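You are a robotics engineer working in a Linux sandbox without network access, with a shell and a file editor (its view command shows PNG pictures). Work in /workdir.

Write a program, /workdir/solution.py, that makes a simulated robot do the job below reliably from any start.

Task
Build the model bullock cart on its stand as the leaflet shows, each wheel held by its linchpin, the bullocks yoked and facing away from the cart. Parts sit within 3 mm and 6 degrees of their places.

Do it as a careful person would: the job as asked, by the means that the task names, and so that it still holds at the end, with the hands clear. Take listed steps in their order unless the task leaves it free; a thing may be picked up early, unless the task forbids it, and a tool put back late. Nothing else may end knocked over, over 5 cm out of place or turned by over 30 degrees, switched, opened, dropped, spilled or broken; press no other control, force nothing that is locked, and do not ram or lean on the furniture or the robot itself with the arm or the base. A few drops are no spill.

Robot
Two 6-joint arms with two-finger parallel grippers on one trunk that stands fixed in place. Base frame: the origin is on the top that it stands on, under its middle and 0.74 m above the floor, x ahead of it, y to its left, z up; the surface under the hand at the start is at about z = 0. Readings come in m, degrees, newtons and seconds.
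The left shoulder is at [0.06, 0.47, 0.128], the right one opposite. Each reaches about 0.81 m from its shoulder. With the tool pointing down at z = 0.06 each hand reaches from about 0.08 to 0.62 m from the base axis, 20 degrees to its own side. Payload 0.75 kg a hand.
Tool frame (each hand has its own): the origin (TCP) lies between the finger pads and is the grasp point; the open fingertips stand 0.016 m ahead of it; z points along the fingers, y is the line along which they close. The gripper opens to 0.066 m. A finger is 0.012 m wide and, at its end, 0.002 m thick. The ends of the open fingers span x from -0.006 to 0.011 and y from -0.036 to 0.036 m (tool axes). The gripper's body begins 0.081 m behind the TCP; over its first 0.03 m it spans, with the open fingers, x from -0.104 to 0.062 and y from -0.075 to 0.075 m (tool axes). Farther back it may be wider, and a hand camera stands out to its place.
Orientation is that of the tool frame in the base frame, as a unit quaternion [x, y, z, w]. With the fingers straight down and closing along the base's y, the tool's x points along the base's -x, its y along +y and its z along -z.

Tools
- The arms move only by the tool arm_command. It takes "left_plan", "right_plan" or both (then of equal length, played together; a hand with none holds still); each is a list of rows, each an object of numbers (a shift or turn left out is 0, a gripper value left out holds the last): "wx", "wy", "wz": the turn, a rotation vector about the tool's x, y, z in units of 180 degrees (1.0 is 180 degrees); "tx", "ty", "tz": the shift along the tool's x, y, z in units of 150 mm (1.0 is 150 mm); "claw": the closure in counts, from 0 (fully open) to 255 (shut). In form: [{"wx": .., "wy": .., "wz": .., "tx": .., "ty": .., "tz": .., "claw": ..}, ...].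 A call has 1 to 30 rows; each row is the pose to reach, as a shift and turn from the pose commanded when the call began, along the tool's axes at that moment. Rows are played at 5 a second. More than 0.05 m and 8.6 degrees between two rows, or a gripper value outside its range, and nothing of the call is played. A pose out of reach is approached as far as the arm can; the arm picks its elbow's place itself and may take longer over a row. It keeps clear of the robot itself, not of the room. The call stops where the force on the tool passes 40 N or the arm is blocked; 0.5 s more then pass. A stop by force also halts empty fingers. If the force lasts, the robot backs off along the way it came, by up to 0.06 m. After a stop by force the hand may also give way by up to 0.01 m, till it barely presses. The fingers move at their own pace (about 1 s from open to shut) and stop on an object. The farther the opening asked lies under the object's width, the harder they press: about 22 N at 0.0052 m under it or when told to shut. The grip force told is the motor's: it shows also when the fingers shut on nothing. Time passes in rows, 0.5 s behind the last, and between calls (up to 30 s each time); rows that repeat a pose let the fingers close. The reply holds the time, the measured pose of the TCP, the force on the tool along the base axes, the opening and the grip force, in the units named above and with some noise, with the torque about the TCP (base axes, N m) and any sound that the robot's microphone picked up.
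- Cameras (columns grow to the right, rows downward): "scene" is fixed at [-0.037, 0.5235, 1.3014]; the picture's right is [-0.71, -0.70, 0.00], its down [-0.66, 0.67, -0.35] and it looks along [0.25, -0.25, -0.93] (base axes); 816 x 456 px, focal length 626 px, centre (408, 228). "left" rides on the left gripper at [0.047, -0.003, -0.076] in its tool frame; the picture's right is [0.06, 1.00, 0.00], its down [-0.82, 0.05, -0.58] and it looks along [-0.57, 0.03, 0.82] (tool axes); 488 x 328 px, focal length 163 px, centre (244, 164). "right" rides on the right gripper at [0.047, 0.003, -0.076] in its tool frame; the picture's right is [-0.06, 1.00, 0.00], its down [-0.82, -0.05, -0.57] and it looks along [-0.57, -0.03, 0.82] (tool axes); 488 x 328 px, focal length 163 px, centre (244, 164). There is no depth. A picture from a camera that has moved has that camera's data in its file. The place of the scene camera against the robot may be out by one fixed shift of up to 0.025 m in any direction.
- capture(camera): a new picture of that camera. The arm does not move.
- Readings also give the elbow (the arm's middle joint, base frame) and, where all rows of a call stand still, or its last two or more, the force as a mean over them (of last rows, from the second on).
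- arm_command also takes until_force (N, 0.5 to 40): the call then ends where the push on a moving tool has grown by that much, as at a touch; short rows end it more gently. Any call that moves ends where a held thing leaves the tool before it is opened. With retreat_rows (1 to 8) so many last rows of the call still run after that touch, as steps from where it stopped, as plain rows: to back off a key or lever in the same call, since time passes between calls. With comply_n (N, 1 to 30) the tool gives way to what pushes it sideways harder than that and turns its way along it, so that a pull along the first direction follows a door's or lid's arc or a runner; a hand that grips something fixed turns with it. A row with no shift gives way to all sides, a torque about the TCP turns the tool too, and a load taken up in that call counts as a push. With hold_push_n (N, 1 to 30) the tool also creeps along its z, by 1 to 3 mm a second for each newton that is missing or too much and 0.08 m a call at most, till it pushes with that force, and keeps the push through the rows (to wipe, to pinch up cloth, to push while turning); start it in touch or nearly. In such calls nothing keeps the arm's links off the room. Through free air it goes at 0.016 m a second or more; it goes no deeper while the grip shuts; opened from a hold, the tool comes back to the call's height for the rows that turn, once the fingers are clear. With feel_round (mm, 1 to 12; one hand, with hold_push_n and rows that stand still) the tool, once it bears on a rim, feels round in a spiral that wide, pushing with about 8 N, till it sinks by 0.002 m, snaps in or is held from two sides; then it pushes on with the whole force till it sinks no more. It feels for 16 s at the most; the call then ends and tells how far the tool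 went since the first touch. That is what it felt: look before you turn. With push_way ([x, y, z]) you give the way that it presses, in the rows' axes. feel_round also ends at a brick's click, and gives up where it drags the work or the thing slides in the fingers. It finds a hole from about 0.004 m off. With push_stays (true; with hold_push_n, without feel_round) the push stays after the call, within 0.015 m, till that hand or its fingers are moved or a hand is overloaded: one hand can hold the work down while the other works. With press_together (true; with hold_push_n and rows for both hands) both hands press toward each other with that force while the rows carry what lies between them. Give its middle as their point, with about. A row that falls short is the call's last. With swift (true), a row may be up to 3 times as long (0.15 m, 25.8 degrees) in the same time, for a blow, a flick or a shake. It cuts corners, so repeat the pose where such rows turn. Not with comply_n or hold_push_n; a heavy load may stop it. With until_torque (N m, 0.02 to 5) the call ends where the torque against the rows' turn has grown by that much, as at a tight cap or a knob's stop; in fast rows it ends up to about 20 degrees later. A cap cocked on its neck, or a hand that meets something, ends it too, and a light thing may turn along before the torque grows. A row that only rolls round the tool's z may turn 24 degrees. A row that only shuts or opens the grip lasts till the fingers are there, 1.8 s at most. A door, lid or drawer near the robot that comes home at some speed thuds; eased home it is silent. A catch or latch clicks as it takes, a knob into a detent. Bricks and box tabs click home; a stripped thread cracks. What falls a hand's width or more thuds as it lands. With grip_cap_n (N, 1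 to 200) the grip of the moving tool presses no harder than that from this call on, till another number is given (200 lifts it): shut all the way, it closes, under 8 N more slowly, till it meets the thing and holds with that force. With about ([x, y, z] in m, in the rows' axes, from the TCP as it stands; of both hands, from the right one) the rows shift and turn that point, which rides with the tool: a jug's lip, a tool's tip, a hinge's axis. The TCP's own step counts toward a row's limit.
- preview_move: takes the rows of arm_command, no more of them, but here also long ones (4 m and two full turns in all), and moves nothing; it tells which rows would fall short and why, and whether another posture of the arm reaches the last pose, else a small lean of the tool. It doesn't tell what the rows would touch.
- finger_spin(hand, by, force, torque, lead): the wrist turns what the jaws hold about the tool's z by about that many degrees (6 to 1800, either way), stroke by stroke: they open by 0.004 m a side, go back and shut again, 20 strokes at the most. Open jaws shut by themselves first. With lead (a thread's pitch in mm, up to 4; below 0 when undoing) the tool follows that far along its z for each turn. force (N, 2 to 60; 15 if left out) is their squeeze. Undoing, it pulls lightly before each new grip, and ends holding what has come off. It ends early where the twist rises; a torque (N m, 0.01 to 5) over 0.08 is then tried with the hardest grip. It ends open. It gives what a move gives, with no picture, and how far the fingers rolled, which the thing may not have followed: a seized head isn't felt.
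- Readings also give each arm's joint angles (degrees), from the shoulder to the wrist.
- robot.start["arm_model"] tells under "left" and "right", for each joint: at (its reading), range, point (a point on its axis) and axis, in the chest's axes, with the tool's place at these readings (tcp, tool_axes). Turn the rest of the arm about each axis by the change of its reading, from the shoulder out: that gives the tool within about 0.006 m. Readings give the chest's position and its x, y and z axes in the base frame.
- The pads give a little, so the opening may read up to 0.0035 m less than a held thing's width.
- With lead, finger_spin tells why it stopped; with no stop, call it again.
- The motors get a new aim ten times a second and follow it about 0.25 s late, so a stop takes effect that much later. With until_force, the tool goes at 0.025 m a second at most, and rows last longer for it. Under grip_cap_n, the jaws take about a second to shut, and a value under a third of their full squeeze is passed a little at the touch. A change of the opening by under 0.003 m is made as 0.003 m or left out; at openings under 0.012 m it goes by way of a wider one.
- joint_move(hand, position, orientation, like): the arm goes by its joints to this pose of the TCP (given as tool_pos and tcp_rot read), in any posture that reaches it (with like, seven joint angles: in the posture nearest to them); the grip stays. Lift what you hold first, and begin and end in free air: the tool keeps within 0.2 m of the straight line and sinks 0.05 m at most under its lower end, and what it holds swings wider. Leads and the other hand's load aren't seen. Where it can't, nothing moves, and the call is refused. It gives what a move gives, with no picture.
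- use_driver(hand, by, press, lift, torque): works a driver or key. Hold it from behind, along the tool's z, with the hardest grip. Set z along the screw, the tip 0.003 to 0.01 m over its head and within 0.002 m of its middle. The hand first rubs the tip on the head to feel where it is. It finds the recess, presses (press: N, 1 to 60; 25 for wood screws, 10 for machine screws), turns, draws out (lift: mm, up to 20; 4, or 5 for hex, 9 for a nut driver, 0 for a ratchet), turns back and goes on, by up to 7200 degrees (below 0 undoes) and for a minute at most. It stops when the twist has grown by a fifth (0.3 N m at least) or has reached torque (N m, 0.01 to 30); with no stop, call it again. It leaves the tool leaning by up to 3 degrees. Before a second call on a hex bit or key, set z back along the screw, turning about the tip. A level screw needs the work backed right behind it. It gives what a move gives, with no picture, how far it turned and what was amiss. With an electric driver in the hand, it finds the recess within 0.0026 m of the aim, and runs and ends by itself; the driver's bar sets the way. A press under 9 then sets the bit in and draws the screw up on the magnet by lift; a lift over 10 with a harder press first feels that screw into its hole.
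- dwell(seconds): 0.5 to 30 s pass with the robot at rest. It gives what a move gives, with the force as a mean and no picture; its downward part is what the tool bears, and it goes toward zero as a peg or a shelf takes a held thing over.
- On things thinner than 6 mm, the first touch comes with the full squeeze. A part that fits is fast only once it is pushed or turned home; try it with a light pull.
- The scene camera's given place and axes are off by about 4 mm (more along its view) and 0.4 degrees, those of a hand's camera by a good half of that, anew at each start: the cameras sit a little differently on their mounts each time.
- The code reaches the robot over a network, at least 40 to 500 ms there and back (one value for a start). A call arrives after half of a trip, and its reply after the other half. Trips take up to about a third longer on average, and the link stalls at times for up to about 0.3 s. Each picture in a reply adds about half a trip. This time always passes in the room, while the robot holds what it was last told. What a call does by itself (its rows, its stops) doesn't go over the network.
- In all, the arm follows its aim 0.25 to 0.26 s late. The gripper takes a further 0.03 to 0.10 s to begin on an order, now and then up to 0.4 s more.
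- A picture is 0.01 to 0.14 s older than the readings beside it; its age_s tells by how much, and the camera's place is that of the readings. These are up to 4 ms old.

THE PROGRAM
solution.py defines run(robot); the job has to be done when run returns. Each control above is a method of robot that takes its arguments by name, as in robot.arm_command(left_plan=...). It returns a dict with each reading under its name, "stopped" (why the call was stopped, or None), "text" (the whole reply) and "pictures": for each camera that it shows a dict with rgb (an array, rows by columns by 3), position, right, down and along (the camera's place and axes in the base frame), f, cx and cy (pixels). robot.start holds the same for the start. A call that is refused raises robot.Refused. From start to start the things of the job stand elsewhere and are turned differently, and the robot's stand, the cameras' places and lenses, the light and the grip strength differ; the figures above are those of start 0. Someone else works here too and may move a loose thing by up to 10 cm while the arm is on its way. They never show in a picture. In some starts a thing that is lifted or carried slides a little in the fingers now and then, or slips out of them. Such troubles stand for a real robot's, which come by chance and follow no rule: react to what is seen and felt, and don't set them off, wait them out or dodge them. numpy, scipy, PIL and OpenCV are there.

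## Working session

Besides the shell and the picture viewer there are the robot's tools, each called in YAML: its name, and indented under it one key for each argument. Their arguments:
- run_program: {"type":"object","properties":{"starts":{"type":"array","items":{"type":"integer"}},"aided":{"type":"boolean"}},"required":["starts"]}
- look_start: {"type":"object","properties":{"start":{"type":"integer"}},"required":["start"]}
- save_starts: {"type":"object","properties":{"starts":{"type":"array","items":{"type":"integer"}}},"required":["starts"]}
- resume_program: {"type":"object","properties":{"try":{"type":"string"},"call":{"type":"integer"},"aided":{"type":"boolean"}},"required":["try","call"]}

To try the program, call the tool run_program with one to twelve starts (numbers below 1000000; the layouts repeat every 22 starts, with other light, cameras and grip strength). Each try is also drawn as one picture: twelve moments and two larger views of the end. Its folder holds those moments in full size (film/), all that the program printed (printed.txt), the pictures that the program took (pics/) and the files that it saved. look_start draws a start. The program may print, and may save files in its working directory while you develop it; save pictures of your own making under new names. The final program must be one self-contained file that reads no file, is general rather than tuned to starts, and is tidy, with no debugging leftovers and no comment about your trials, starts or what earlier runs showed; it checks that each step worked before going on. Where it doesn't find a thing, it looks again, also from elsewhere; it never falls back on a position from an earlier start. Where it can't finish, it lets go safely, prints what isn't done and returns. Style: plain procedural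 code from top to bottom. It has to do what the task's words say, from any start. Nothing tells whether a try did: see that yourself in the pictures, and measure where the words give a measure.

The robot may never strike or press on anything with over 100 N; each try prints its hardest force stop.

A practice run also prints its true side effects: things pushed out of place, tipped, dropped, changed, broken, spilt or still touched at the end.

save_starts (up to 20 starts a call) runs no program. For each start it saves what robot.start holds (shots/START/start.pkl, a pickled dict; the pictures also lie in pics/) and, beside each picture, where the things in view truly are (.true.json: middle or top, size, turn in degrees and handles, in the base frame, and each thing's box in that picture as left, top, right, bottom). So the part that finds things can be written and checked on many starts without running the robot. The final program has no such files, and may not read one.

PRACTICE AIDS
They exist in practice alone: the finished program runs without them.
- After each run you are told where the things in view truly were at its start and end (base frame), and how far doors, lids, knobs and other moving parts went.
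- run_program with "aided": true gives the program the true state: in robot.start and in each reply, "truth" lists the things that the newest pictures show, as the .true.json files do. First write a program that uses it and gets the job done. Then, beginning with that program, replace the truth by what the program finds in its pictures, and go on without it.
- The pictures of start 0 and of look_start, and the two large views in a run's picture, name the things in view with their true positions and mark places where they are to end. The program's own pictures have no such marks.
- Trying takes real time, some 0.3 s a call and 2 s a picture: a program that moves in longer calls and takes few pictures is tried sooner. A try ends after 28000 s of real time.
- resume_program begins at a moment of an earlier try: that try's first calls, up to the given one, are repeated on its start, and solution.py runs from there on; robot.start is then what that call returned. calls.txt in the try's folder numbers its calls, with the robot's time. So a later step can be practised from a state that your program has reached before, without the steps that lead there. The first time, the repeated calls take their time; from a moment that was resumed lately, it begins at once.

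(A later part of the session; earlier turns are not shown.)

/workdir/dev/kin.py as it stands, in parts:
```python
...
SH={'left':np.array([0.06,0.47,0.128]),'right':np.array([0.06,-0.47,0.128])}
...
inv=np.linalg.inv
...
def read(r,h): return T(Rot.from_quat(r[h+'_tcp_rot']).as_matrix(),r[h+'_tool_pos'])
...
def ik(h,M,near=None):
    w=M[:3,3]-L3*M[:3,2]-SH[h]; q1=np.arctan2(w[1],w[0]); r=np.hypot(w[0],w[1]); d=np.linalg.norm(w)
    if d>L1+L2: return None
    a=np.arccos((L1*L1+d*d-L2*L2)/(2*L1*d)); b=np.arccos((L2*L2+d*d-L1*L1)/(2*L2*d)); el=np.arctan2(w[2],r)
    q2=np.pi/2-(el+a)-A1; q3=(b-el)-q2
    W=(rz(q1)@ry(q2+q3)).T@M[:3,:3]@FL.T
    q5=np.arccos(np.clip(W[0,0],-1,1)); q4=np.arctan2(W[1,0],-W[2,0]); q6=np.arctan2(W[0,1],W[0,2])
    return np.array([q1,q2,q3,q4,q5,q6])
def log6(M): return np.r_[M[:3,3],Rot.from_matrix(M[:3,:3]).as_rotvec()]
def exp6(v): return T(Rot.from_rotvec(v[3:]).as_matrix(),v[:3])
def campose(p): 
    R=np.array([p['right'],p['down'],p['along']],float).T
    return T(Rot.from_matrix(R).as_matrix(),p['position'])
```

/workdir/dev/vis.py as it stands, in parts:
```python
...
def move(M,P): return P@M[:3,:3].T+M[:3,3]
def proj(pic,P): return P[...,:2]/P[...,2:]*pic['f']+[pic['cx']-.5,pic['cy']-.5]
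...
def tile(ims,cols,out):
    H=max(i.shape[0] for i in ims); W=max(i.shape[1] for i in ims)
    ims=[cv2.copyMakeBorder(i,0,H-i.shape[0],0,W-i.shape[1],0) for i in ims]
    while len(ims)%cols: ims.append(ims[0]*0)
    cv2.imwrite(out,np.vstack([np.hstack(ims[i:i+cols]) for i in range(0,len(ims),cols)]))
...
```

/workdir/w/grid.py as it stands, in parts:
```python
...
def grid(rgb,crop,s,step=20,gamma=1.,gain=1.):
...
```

View /workdir/w/a.png

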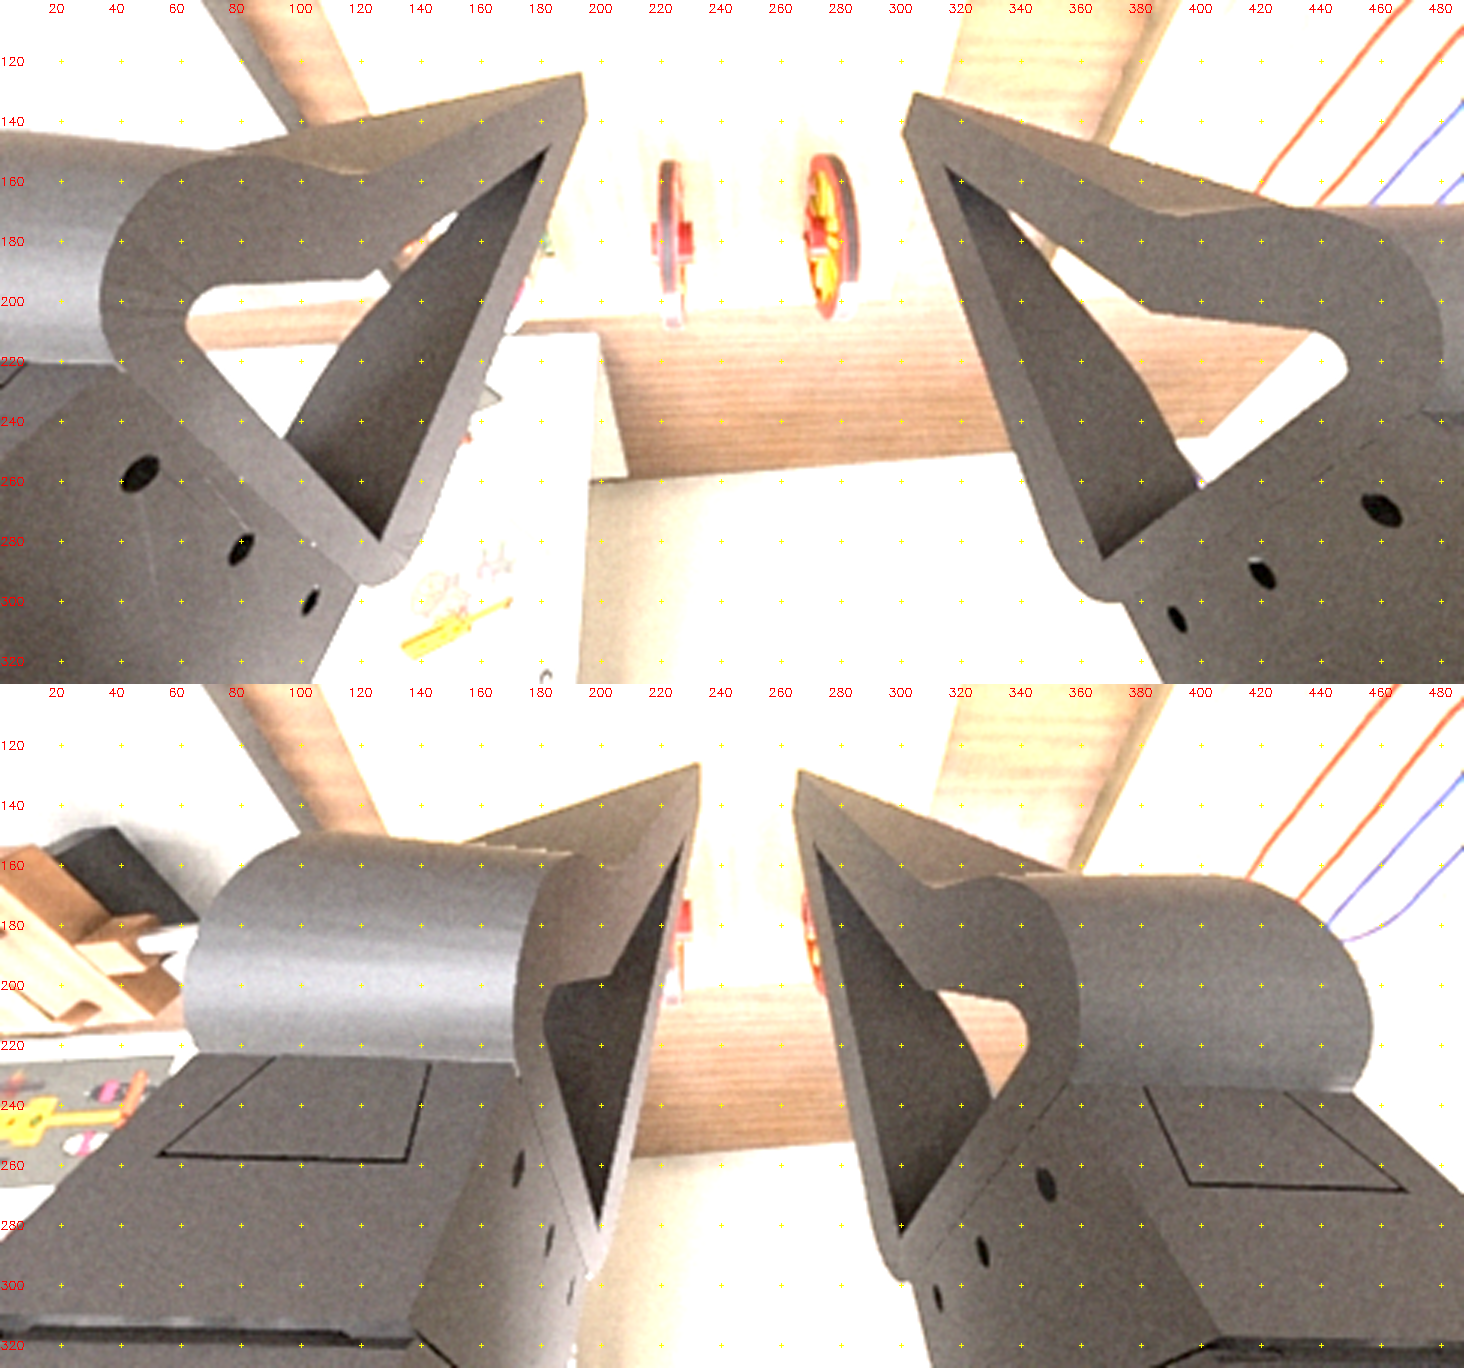

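```bash
cd /workdir; cat > w/tri.py <<'E'
import pickle,sys
sys.path[:0]=['/workdir/dev','/workdir/w']
from vis import *; from grid import *
from scipy.optimize import least_squares
np.set_printoptions(precision=1,suppress=True,linewidth=200)
X=exp6(np.array([0.0472,-0.0027,-0.0753,-0.490,-0.4605,1.458]))
pic=dict(f=163.3,cx=244,cy=164)
obs=dict(A=[(193.5,123.8),(304.6,130.3),(232.6,125.7),(266,128)],B=[(195.3,139),(300.3,143.5),(233,140),(264,142)],C=[(183,147.5),(314,154),(228,150),(271,152)],D=[(126,280),(367,286),(199,283),(299,284)],
E=[(128,192),(384,203),(203,196),(308,201)],F=[(122,157),(390,171),None,(311,167)],G=[(33,199),(481,212),(171,208),(359,212)],H=[(42,223),(472,237),(172,225),(355,233)],H2=[None,None,(68,222),(450,236)],
top=[(75,151),(432,169),(186,156),(334,163)],top2=[None,None,(101,149),(415,164)],bot=[(123,295),(370,300),(197,298),(300,299)],h1=[(46,257),(460,270),(172,261),(348,266)],h3=[(103,300),(392,306),(190,302),(312,304)],r1=[None,None,(135,259),(396,266)],r2=[None,None,(53,256),(468,268)],e=[None,None,(137,317),(406,318)],w=[(62,207),(449,222),(181,210),(342,218)],sil=[(96,246),(398,263),None,(331,238)])
inst=[(-1,33),(1,33),(-1,9.5),(1,9.5)]; K=list(obs)
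def res(x):
    Xi=inv(X@exp6(x[:6]*[1e-3,1e-3,1e-3,.0175,.0175,.0175])); o=[x[:6]/[1,1,1,.2,.2,.2]]
    for i,k in enumerate(K):
        p=x[6+3*i:9+3*i]
        for (s,g),uv in zip(inst,obs[k]):
            if uv: o.append((proj(pic,move(Xi,np.array([p[0],s*(g+p[1]),p[2]])/1000))-uv))
        if k in 'ABCDEFGH': o.append([p[1]*3])
        if k=='A': o.append([(p[0]-6)*1,(p[2]-16)*1])
    return np.concatenate(o)
r=least_squares(res,np.r_[np.zeros(6),np.tile([0,0,-20],len(K))],loss='soft_l1'); print(r.x[:6],r.fun.std())
for i,k in enumerate(K): print(k,r.x[6+3*i:9+3*i],end='; ')
E
python3 w/tri.py
```

```text
[-2.9  1.3  0.3 -0.1 -0.2  0.2] 3.873494710272427
A [ 7.9  0.2 16.2]; B [-1.4  0.  16. ]; C [ 3.4  0.6 -4. ]; D [-16.5   6.4 -54.7]; E [ 10.5   5.3 -42.7]; F [ 22.2   0.9 -42.3]; G [ 22.6   7.4 -56.4]; H [ 18.4   7.5 -57.9]; H2 [ 19.6  24.9 -58.6]; top [ 25.    8.  -44.3]; top2 [ 25.8  26.7 -44.2]; bot [-20.2   7.2 -57.5]; h1 [ 11.4   8.  -60.8]; h3 [-12.3   7.6 -60.8]; r1 [ 18.5  11.2 -63.7]; r2 [ 18.6  23.3 -63.7]; e [ 18.3   7.6 -70.1]; w [ 18.    7.3 -54.2]; sil [ -9.2  17.7 -47.9]; 
```

View /workdir/w/b.png

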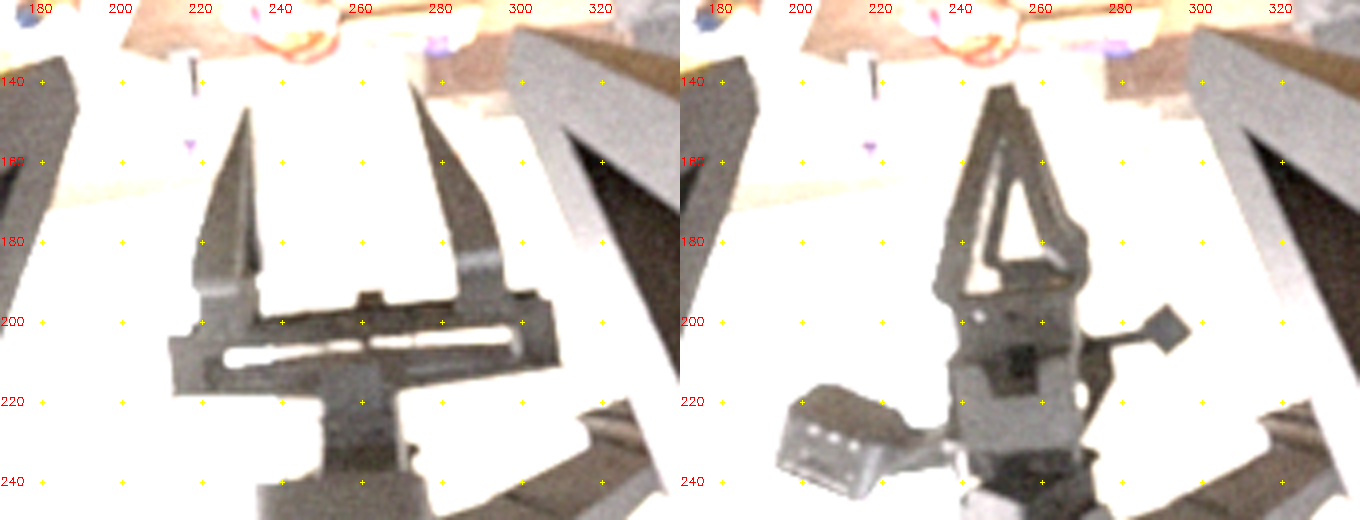

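```bash
cd /workdir; sed -i "s/if k in 'ABCDEFGH': o.append(\[p\[1\]\*3\])/if k in 'AB': o.append([p[1]*.3])/" w/tri.py; python3 w/tri.py; echo; python3 - <<'E'
import pickle,sys
sys.path[:0]=['dev','w']
from vis import *; from grid import *
LL=pickle.load(open('runs/008_start0/log.pkl','rb'))
P=lambda i:LL[i]['pic']['rgb']
tile([grid(P(i),(200,110,300,190),7,10,gain=2.2,gamma=.8) for i in(113,115,206,208)],2,'w/a.png')
print([(i,e['cam'],e['tag']) for i,e in enumerate(LL) if e['kind']=='pic' and e['tag'][:4] in('claw','hand')])
E
```

```text
[-3.   1.6  0.1 -0.1 -0.2  0.1] 1.8365095229199175
A [ 7.4  0.5 16.4]; B [-1.9  0.3 16.3]; C [ 1.3  2.  -1.2]; D [-18.    7.2 -54.6]; E [  9.7   6.  -42.4]; F [ 18.9   5.8 -38.1]; G [ 22.3   7.6 -56.7]; H [ 18.    7.8 -58.1]; H2 [ 19.1  25.3 -58.8]; top [ 24.7   8.1 -44.6]; top2 [ 25.4  27.1 -44.3]; bot [-20.5   7.3 -57.9]; h1 [ 11.1   8.  -61.1]; h3 [-12.6   7.7 -61.2]; r1 [ 18.1  11.4 -64. ]; r2 [ 18.2  23.6 -64. ]; e [ 17.9   7.7 -70.4]; w [ 17.7   7.3 -54.5]; sil [ -9.4  17.7 -48.3]; 
[(105, 'left', 'claw0'), (107, 'left', 'claw60'), (109, 'left', 'claw120'), (111, 'left', 'claw180'), (113, 'left', 'claw220'), (115, 'left', 'claw255'), (117, 'left', 'claw0'), (198, 'right', 'claw0'), (200, 'right', 'claw60'), (202, 'right', 'claw120'), (204, 'right', 'claw180'), (206, 'right', 'claw220'), (208, 'right', 'claw255'), (210, 'right', 'claw0'), (215, 'right', 'hand'), (216, 'scene', 'hand'), (218, 'right', 'hand'), (219, 'scene', 'hand'), (221, 'right', 'hand'), (222, 'scene', 'hand'), (224, 'right', 'hand'), (225, 'scene', 'hand'), (227, 'right', 'hand'), (228, 'scene', 'hand')]
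```

View /workdir/w/a.png

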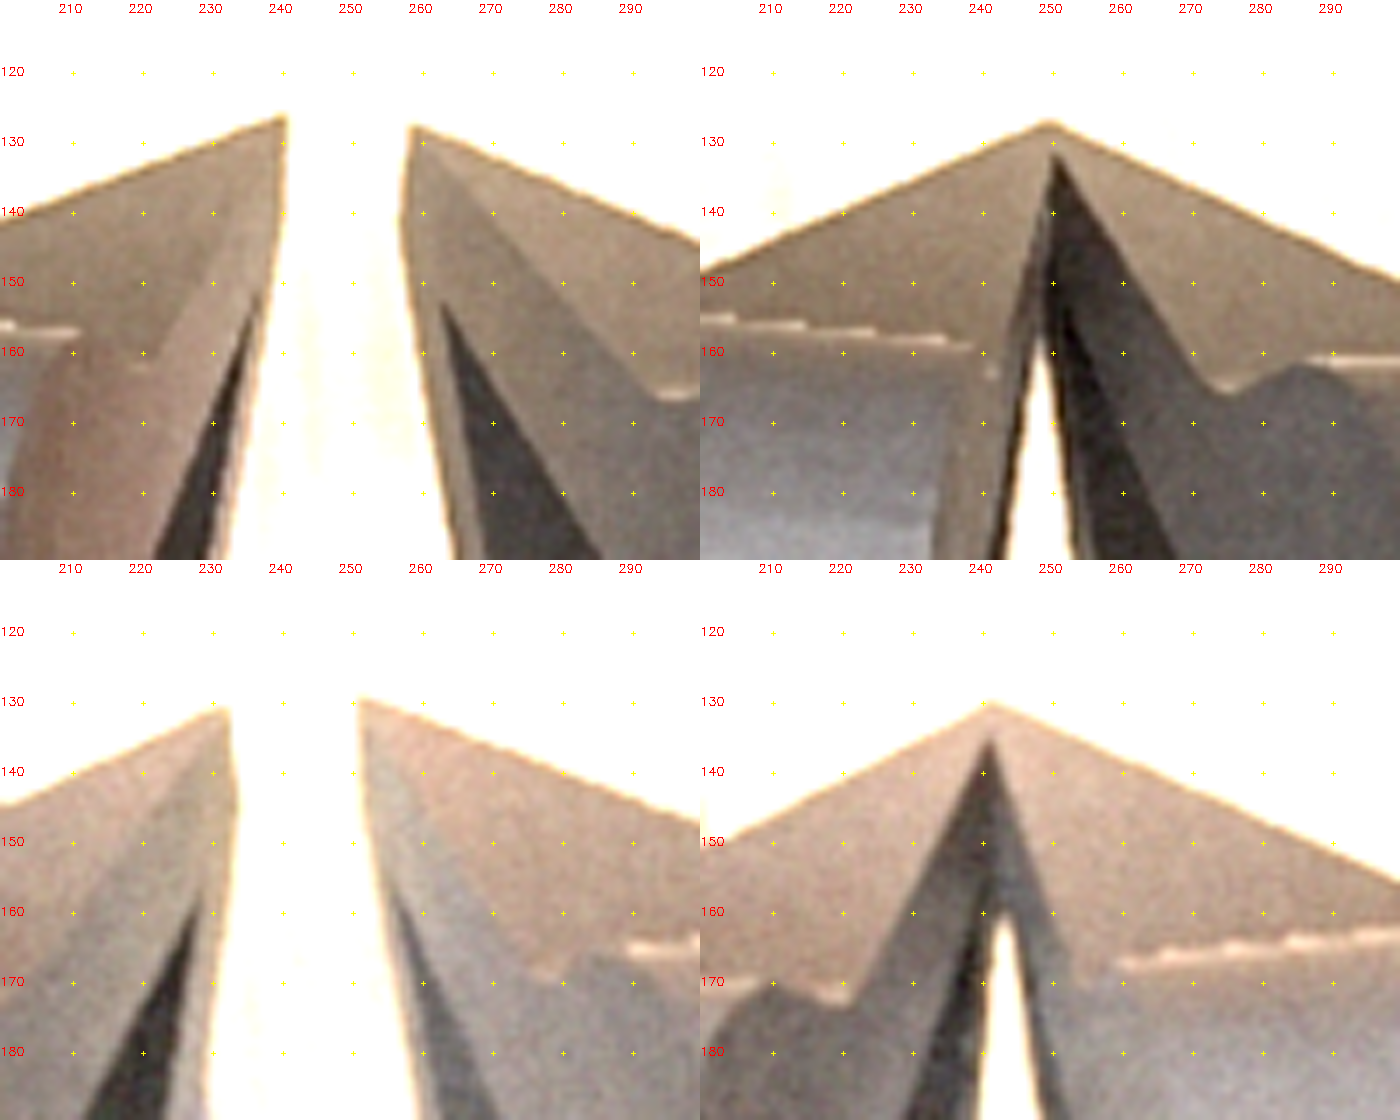

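```bash
mkdir -p /workdir/src; cd /workdir; python3 - <<'E'
import pickle,sys
sys.path[:0]=['dev','w']
from kin import *
np.set_printoptions(precision=5,suppress=True,linewidth=200)
for h in SH:
    X=[]
    for i in range(40):
        s=pickle.load(open(f'shots/{i}/start.pkl','rb')); X.append(log6(inv(read(s,h))@campose(s['pictures'][h])))
    print(h,np.mean(X,0),np.std(X,0))
print(s.keys()); print({k:v for k,v in s['pictures']['left'].items() if k!='rgb'}); print(s['left_tool_pos'],s['left_tcp_rot'],s['left_joint angles'],s['left_elbow']); print(s['arm_model']['left'])
print([ (pickle.load(open(f'shots/{i}/start.pkl','rb'))['chest position']) for i in range(0,40,5)])
E
python3 dev/t4.py 2>&1 | tail -12 || true; cd dev; python3 t4.py
```

```text
left [ 0.04701 -0.00285 -0.0752  -0.48996 -0.46076  1.45931] [0.00054 0.00052 0.00021 0.00107 0.00118 0.0013 ]
right [ 0.04697  0.00278 -0.07661 -0.46829 -0.49793  1.57509] [0.00028 0.00028 0.00021 0.00126 0.0012  0.00119]
dict_keys(['stopped', 'text', 't', 'left_tool_pos', 'left_tcp_rot', 'left_force', 'left_moment', 'left_finger_gap', 'left_finger_force', 'left_joint angles', 'left_elbow', 'right_tool_pos', 'right_tcp_rot', 'right_force', 'right_moment', 'right_finger_gap', 'right_finger_force', 'right_joint angles', 'right_elbow', 'chest position', 'chest axes', 'pictures', 'arm_model'])
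{'position': array([0.3176, 0.2002, 0.2963]), 'right': array([-0.0576,  0.9983,  0.0109]), 'down': array([0.823 , 0.0413, 0.5665]), 'along': array([ 0.5651,  0.0416, -0.8239]), 'f': 163.3, 'cx': 244.0, 'cy': 164.0, 'age_s': 0.044}
[0.3643, 0.2038, 0.2205] [0.001, 1.0, 0.005, -0.005] [41.2, 9.3, 0.0, 79.6, 0.0, 91.9, 41.0] [0.1411, 0.3989, 0.4141]
{'at': [41.18, 9.31, 0.0, 79.59, 0.0, 91.95, 40.98], 'range': [[-175.0, 175.0], [-104.0, 70.0], [0.0, 0.0], [2.0, 178.0], [-175.0, 175.0], [-105.0, 126.0], [-175.0, 175.0]], 'point': [[0.06, 0.47, -0.048], [0.06, 0.47, 0.0], [0.06, 0.47, 0.0], [0.1407, 0.3994, 0.2865], [0.2912, 0.2677, 0.2903], [0.3665, 0.2019, 0.2922], [0.3653, 0.2029, 0.1875]], 'axis': [[0.0, 0.0, -1.0], [0.6584, 0.7526, 0.0], [0.0, 0.0, 0.0], [0.6584, 0.7526, 0.0], [-0.7525, 0.6583, -0.0193], [0.6584, 0.7526, 0.0], [0.0111, -0.0097, 0.9999]], 'slides': [False, False, False, False, False, False, False], 'tcp': [0.3644, 0.2038, 0.0925], 'tool_axes': [[-0.9999, 0.0027, 0.0103], [0.0028, 1.0, 0.0096], [-0.0103, 0.0097, -0.9999]]}
[[0.0001, 0.0, 0.1281], [-0.0002, 0.0001, 0.1278], [0.0001, -0.0001, 0.1279], [0.0, -0.0003, 0.1281], [-0.0, 0.0001, 0.128], [0.0001, 0.0002, 0.1279], [0.0002, 0.0001, 0.1281], [0.0, 0.0, 0.128]]
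Traceback (most recent call last):
  File "/workdir/dev/t4.py", line 6, in <module>
    rows,W,X0=pickle.load(open(f'../w/kin{st}.pkl','rb')); Xn=exp6(X0)
                          ~~~~^^^^^^^^^^^^^^^^^^^^^^^^^^
FileNotFoundError: [Errno 2] No such file or directory: '../w/kin0.pkl'
0 offs mad [0.4  0.29 0.4  0.12 0.13 0.09] out 4 off [-1.69  0.27 -0.24  4.42 -0.13  0.98] cam [-3.05  0.34  0.52] [-0.03 -0.06  0.  ] W [ 0.7  -2.31] -0.4
       
0 sag mad [0.37 0.23 0.42 0.11 0.13 0.08] out 4 off [-1.67  0.16 -0.36  4.41 -0.05  1.01] cam [-3.    0.1   0.87] [-0.04 -0.06 -0.  ] W [ 0.73 -2.65] -0.4
       ('s', array([-0.  ,  0.01,  0.04,  0.37,  0.26,  0.  ])) 
0 all mad [0.33 0.27 0.28 0.09 0.13 0.07] out 4 off [-1.7   0.49 -0.83  4.47  0.26  0.98] cam [-3.1   0.59 -0.08] [-0.07 -0.01  0.03] W [-0.01 -0.23] -0.34
       ('s', array([ 0.  , -0.12,  0.19,  0.24, -0.27,  0.  ])) ('g', array([-0.09,  0.49, -0.12,  0.01, -0.2 , -0.02])) ('b', array([ 0.01, -0.  ,  0.  ,  0.02,  0.  ,  0.03])) (array([ 0.09, -2.7 , -1.13]), array([0.01, 0.24]))
12 offs mad [0.22 0.32 0.41 0.16 0.17 0.12] out 3 off [ 1.48 -0.34  0.28 -5.29 -0.61 -0.99] cam [1.86 2.14 2.48] [-0.11 -0.08 -0.1 ] W [-0.43  3.96] 0.34
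       
12 sag mad [0.17 0.38 0.39 0.17 0.16 0.11] out 3 off [ 1.42 -0.05  0.48 -5.27 -0.57 -1.04] cam [1.83 2.18 2.45] [-0.12 -0.08 -0.1 ] W [-0.44  4.75] 0.33
       ('s', array([-0.  , -0.03, -0.12, -0.05,  0.07,  0.  ])) 
12 all mad [0.17 0.33 0.32 0.21 0.14 0.11] out 4 off [ 1.6  -0.45  0.8  -5.22 -0.26 -1.06] cam [1.82 2.66 1.96] [-0.07 -0.08 -0.09] W [-0.01  0.26] 0.3
       ('s', array([-0.  ,  0.01, -0.17,  0.05, -0.57, -0.  ])) ('g', array([ 0.23, -0.12, -0.06,  0.27, -0.2 ,  0.09])) ('b', array([-0.02, -0.05, -0.1 , -0.03, -0.1 ,  0.  ])) (array([-0.35,  3.51, -1.04]), array([-0.08,  0.02]))
```

```bash
cd /workdir; python3 - <<'E'
import pickle,sys
sys.path[:0]=['dev','w']
from kin import *
np.set_printoptions(precision=2,suppress=True,linewidth=200)
LL=pickle.load(open('runs/008_start0/log.pkl','rb'))
for h in SH:
    E=[e for e in LL if e['kind']=='pic' and e['cam']==h]
    X=np.array([log6(inv(read(e['r'],h))@campose(e['pic'])) for e in E])*[1e3,1e3,1e3,57.3,57.3,57.3]
    print(h,X.mean(0),X.std(0))
    Xm=exp6(X.mean(0)/[1e3,1e3,1e3,57.3,57.3,57.3])
    D=np.array([np.r_[((campose(e['pic'])@inv(Xm))[:3,3]-read(e['r'],h)[:3,3])*1e3,np.degrees(ik(h,campose(e['pic'])@inv(Xm))-ik(h,read(e['r'],h)))] for e in E]); print(D.std(0)); print(D[-14:])
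for e in LL[104:118]:
    if e['kind']=='pic': print(e['pic']['position'],np.array(e['pic']['position'])*1e3,np.array(e['r']['left_tool_pos'])*1e3,e['r']['left_tcp_rot'],e['r']['left_joint angles'])
E
```

```text
left [ 47.1   -2.48 -75.18 -28.09 -26.38  83.6 ] [0.56 0.49 0.28 0.08 0.07 0.06]
[0.32 0.33 0.21 0.11 0.09 0.09 0.09 0.07 0.11]
[[-0.55  0.45  0.07  0.18 -0.02 -0.01  0.06  0.03  0.09]
 [-0.7   0.23 -0.66 -0.03 -0.02  0.13 -0.15 -0.12  0.04]
 [-0.1   1.06 -0.26  0.25  0.09 -0.02  0.15  0.04  0.23]
 [-0.06  0.31 -0.29  0.03 -0.04  0.09  0.04 -0.1   0.  ]
 [ 0.11  0.44 -0.2   0.09  0.03 -0.    0.06 -0.04  0.02]
 [-0.64  0.1  -0.11 -0.09 -0.04  0.05  0.04  0.1  -0.09]
 [-0.42  0.45 -0.53  0.07  0.1   0.09  0.03 -0.03  0.07]
 [-0.4   0.03 -0.14 -0.09 -0.07  0.09  0.12 -0.02 -0.17]
 [-0.28  0.43 -0.2   0.06 -0.    0.04  0.06  0.02  0.02]
 [-0.42  0.4  -0.11  0.05 -0.04  0.05  0.05  0.04  0.04]
 [-0.4   0.38 -0.13  0.05 -0.01  0.04  0.05  0.06  0.06]
 [-0.39  0.35 -0.07  0.06 -0.07  0.07  0.03 -0.    0.09]
 [-0.36  0.34 -0.19  0.06 -0.05  0.08  0.03 -0.01  0.09]
 [-0.25  0.44 -0.16  0.08 -0.06  0.08  0.03 -0.05  0.11]]
right [ 47.16   2.82 -76.56 -26.86 -28.47  90.21] [0.41 0.32 0.16 0.1  0.08 0.06]
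[0.26 0.34 0.23 0.04 0.09 0.17 0.13 0.12 0.17]
[[ 0.13  0.01 -0.05 -0.05  0.09 -0.17  0.13  0.24 -0.13]
 [ 0.37 -0.19 -0.02 -0.05  0.06 -0.11  0.04  0.13 -0.09]
 [-0.07 -0.13 -0.05 -0.03  0.01 -0.01  0.05  0.05 -0.13]
 [-0.19 -0.33 -0.01 -0.07 -0.06  0.09  0.14 -0.01 -0.18]
 [-0.35 -0.1   0.21 -0.02 -0.05  0.03  0.11  0.04 -0.12]
 [-0.16 -0.17 -0.04 -0.02 -0.04  0.08  0.05 -0.03 -0.11]
 [-0.3  -0.16 -0.01  0.03 -0.06  0.09 -0.01 -0.03 -0.06]
 [-0.35 -0.37 -0.09  0.04 -0.05  0.1  -0.05  0.01 -0.03]
 [-0.17 -0.   -0.06 -0.   -0.01  0.03  0.04 -0.01 -0.07]
 [-0.07  0.55  0.36  0.04  0.04 -0.09  0.05  0.02  0.04]
 [-0.18  0.95  0.64  0.11  0.05 -0.16 -0.07 -0.04  0.24]
 [-0.15  0.64  0.7   0.07  0.01 -0.14 -0.16  0.02  0.36]
 [-0.16  0.44  0.43  0.06 -0.   -0.04  0.06 -0.04  0.12]
 [-0.3   0.44  0.36  0.04  0.01 -0.05  0.09  0.05  0.04]]
[0.25 0.47 0.22] [250.2 466.9 222.1] [296.5 468.7 146.3] [0.001, 1.0, -0.005, -0.008] [0.0, -20.3, 0.0, 126.6, 0.5, 74.7, -0.3]
[0.25 0.47 0.22] [250.6 467.8 222.4] [297.  469.4 146.8] [0.001, 1.0, -0.003, -0.006] [-0.1, -20.3, 0.0, 126.5, 0.3, 74.6, -0.3]
[0.25 0.47 0.22] [250.9 467.8 223.2] [297.6 469.4 147.6] [0.001, 1.0, -0.003, -0.005] [-0.1, -20.4, 0.0, 126.4, 0.3, 74.6, -0.3]
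[0.25 0.47 0.22] [251.1 467.7 223.5] [297.9 469.3 148. ] [0.001, 1.0, -0.003, -0.004] [-0.1, -20.4, 0.0, 126.3, 0.3, 74.6, -0.3]
[0.25 0.47 0.22] [251.2 467.6 223.6] [298.1 469.2 148.1] [0.001, 1.0, -0.003, -0.004] [-0.1, -20.4, 0.0, 126.3, 0.3, 74.6, -0.3]
[0.25 0.47 0.22] [251.3 467.5 223.6] [298.3 469.1 148.3] [0.001, 1.0, -0.003, -0.003] [-0.1, -20.5, 0.0, 126.3, 0.3, 74.5, -0.3]
[0.25 0.47 0.22] [251.5 467.5 223.6] [298.6 469.  148.4] [0.001, 1.0, -0.003, -0.002] [-0.1, -20.5, 0.0, 126.3, 0.3, 74.4, -0.3]
```

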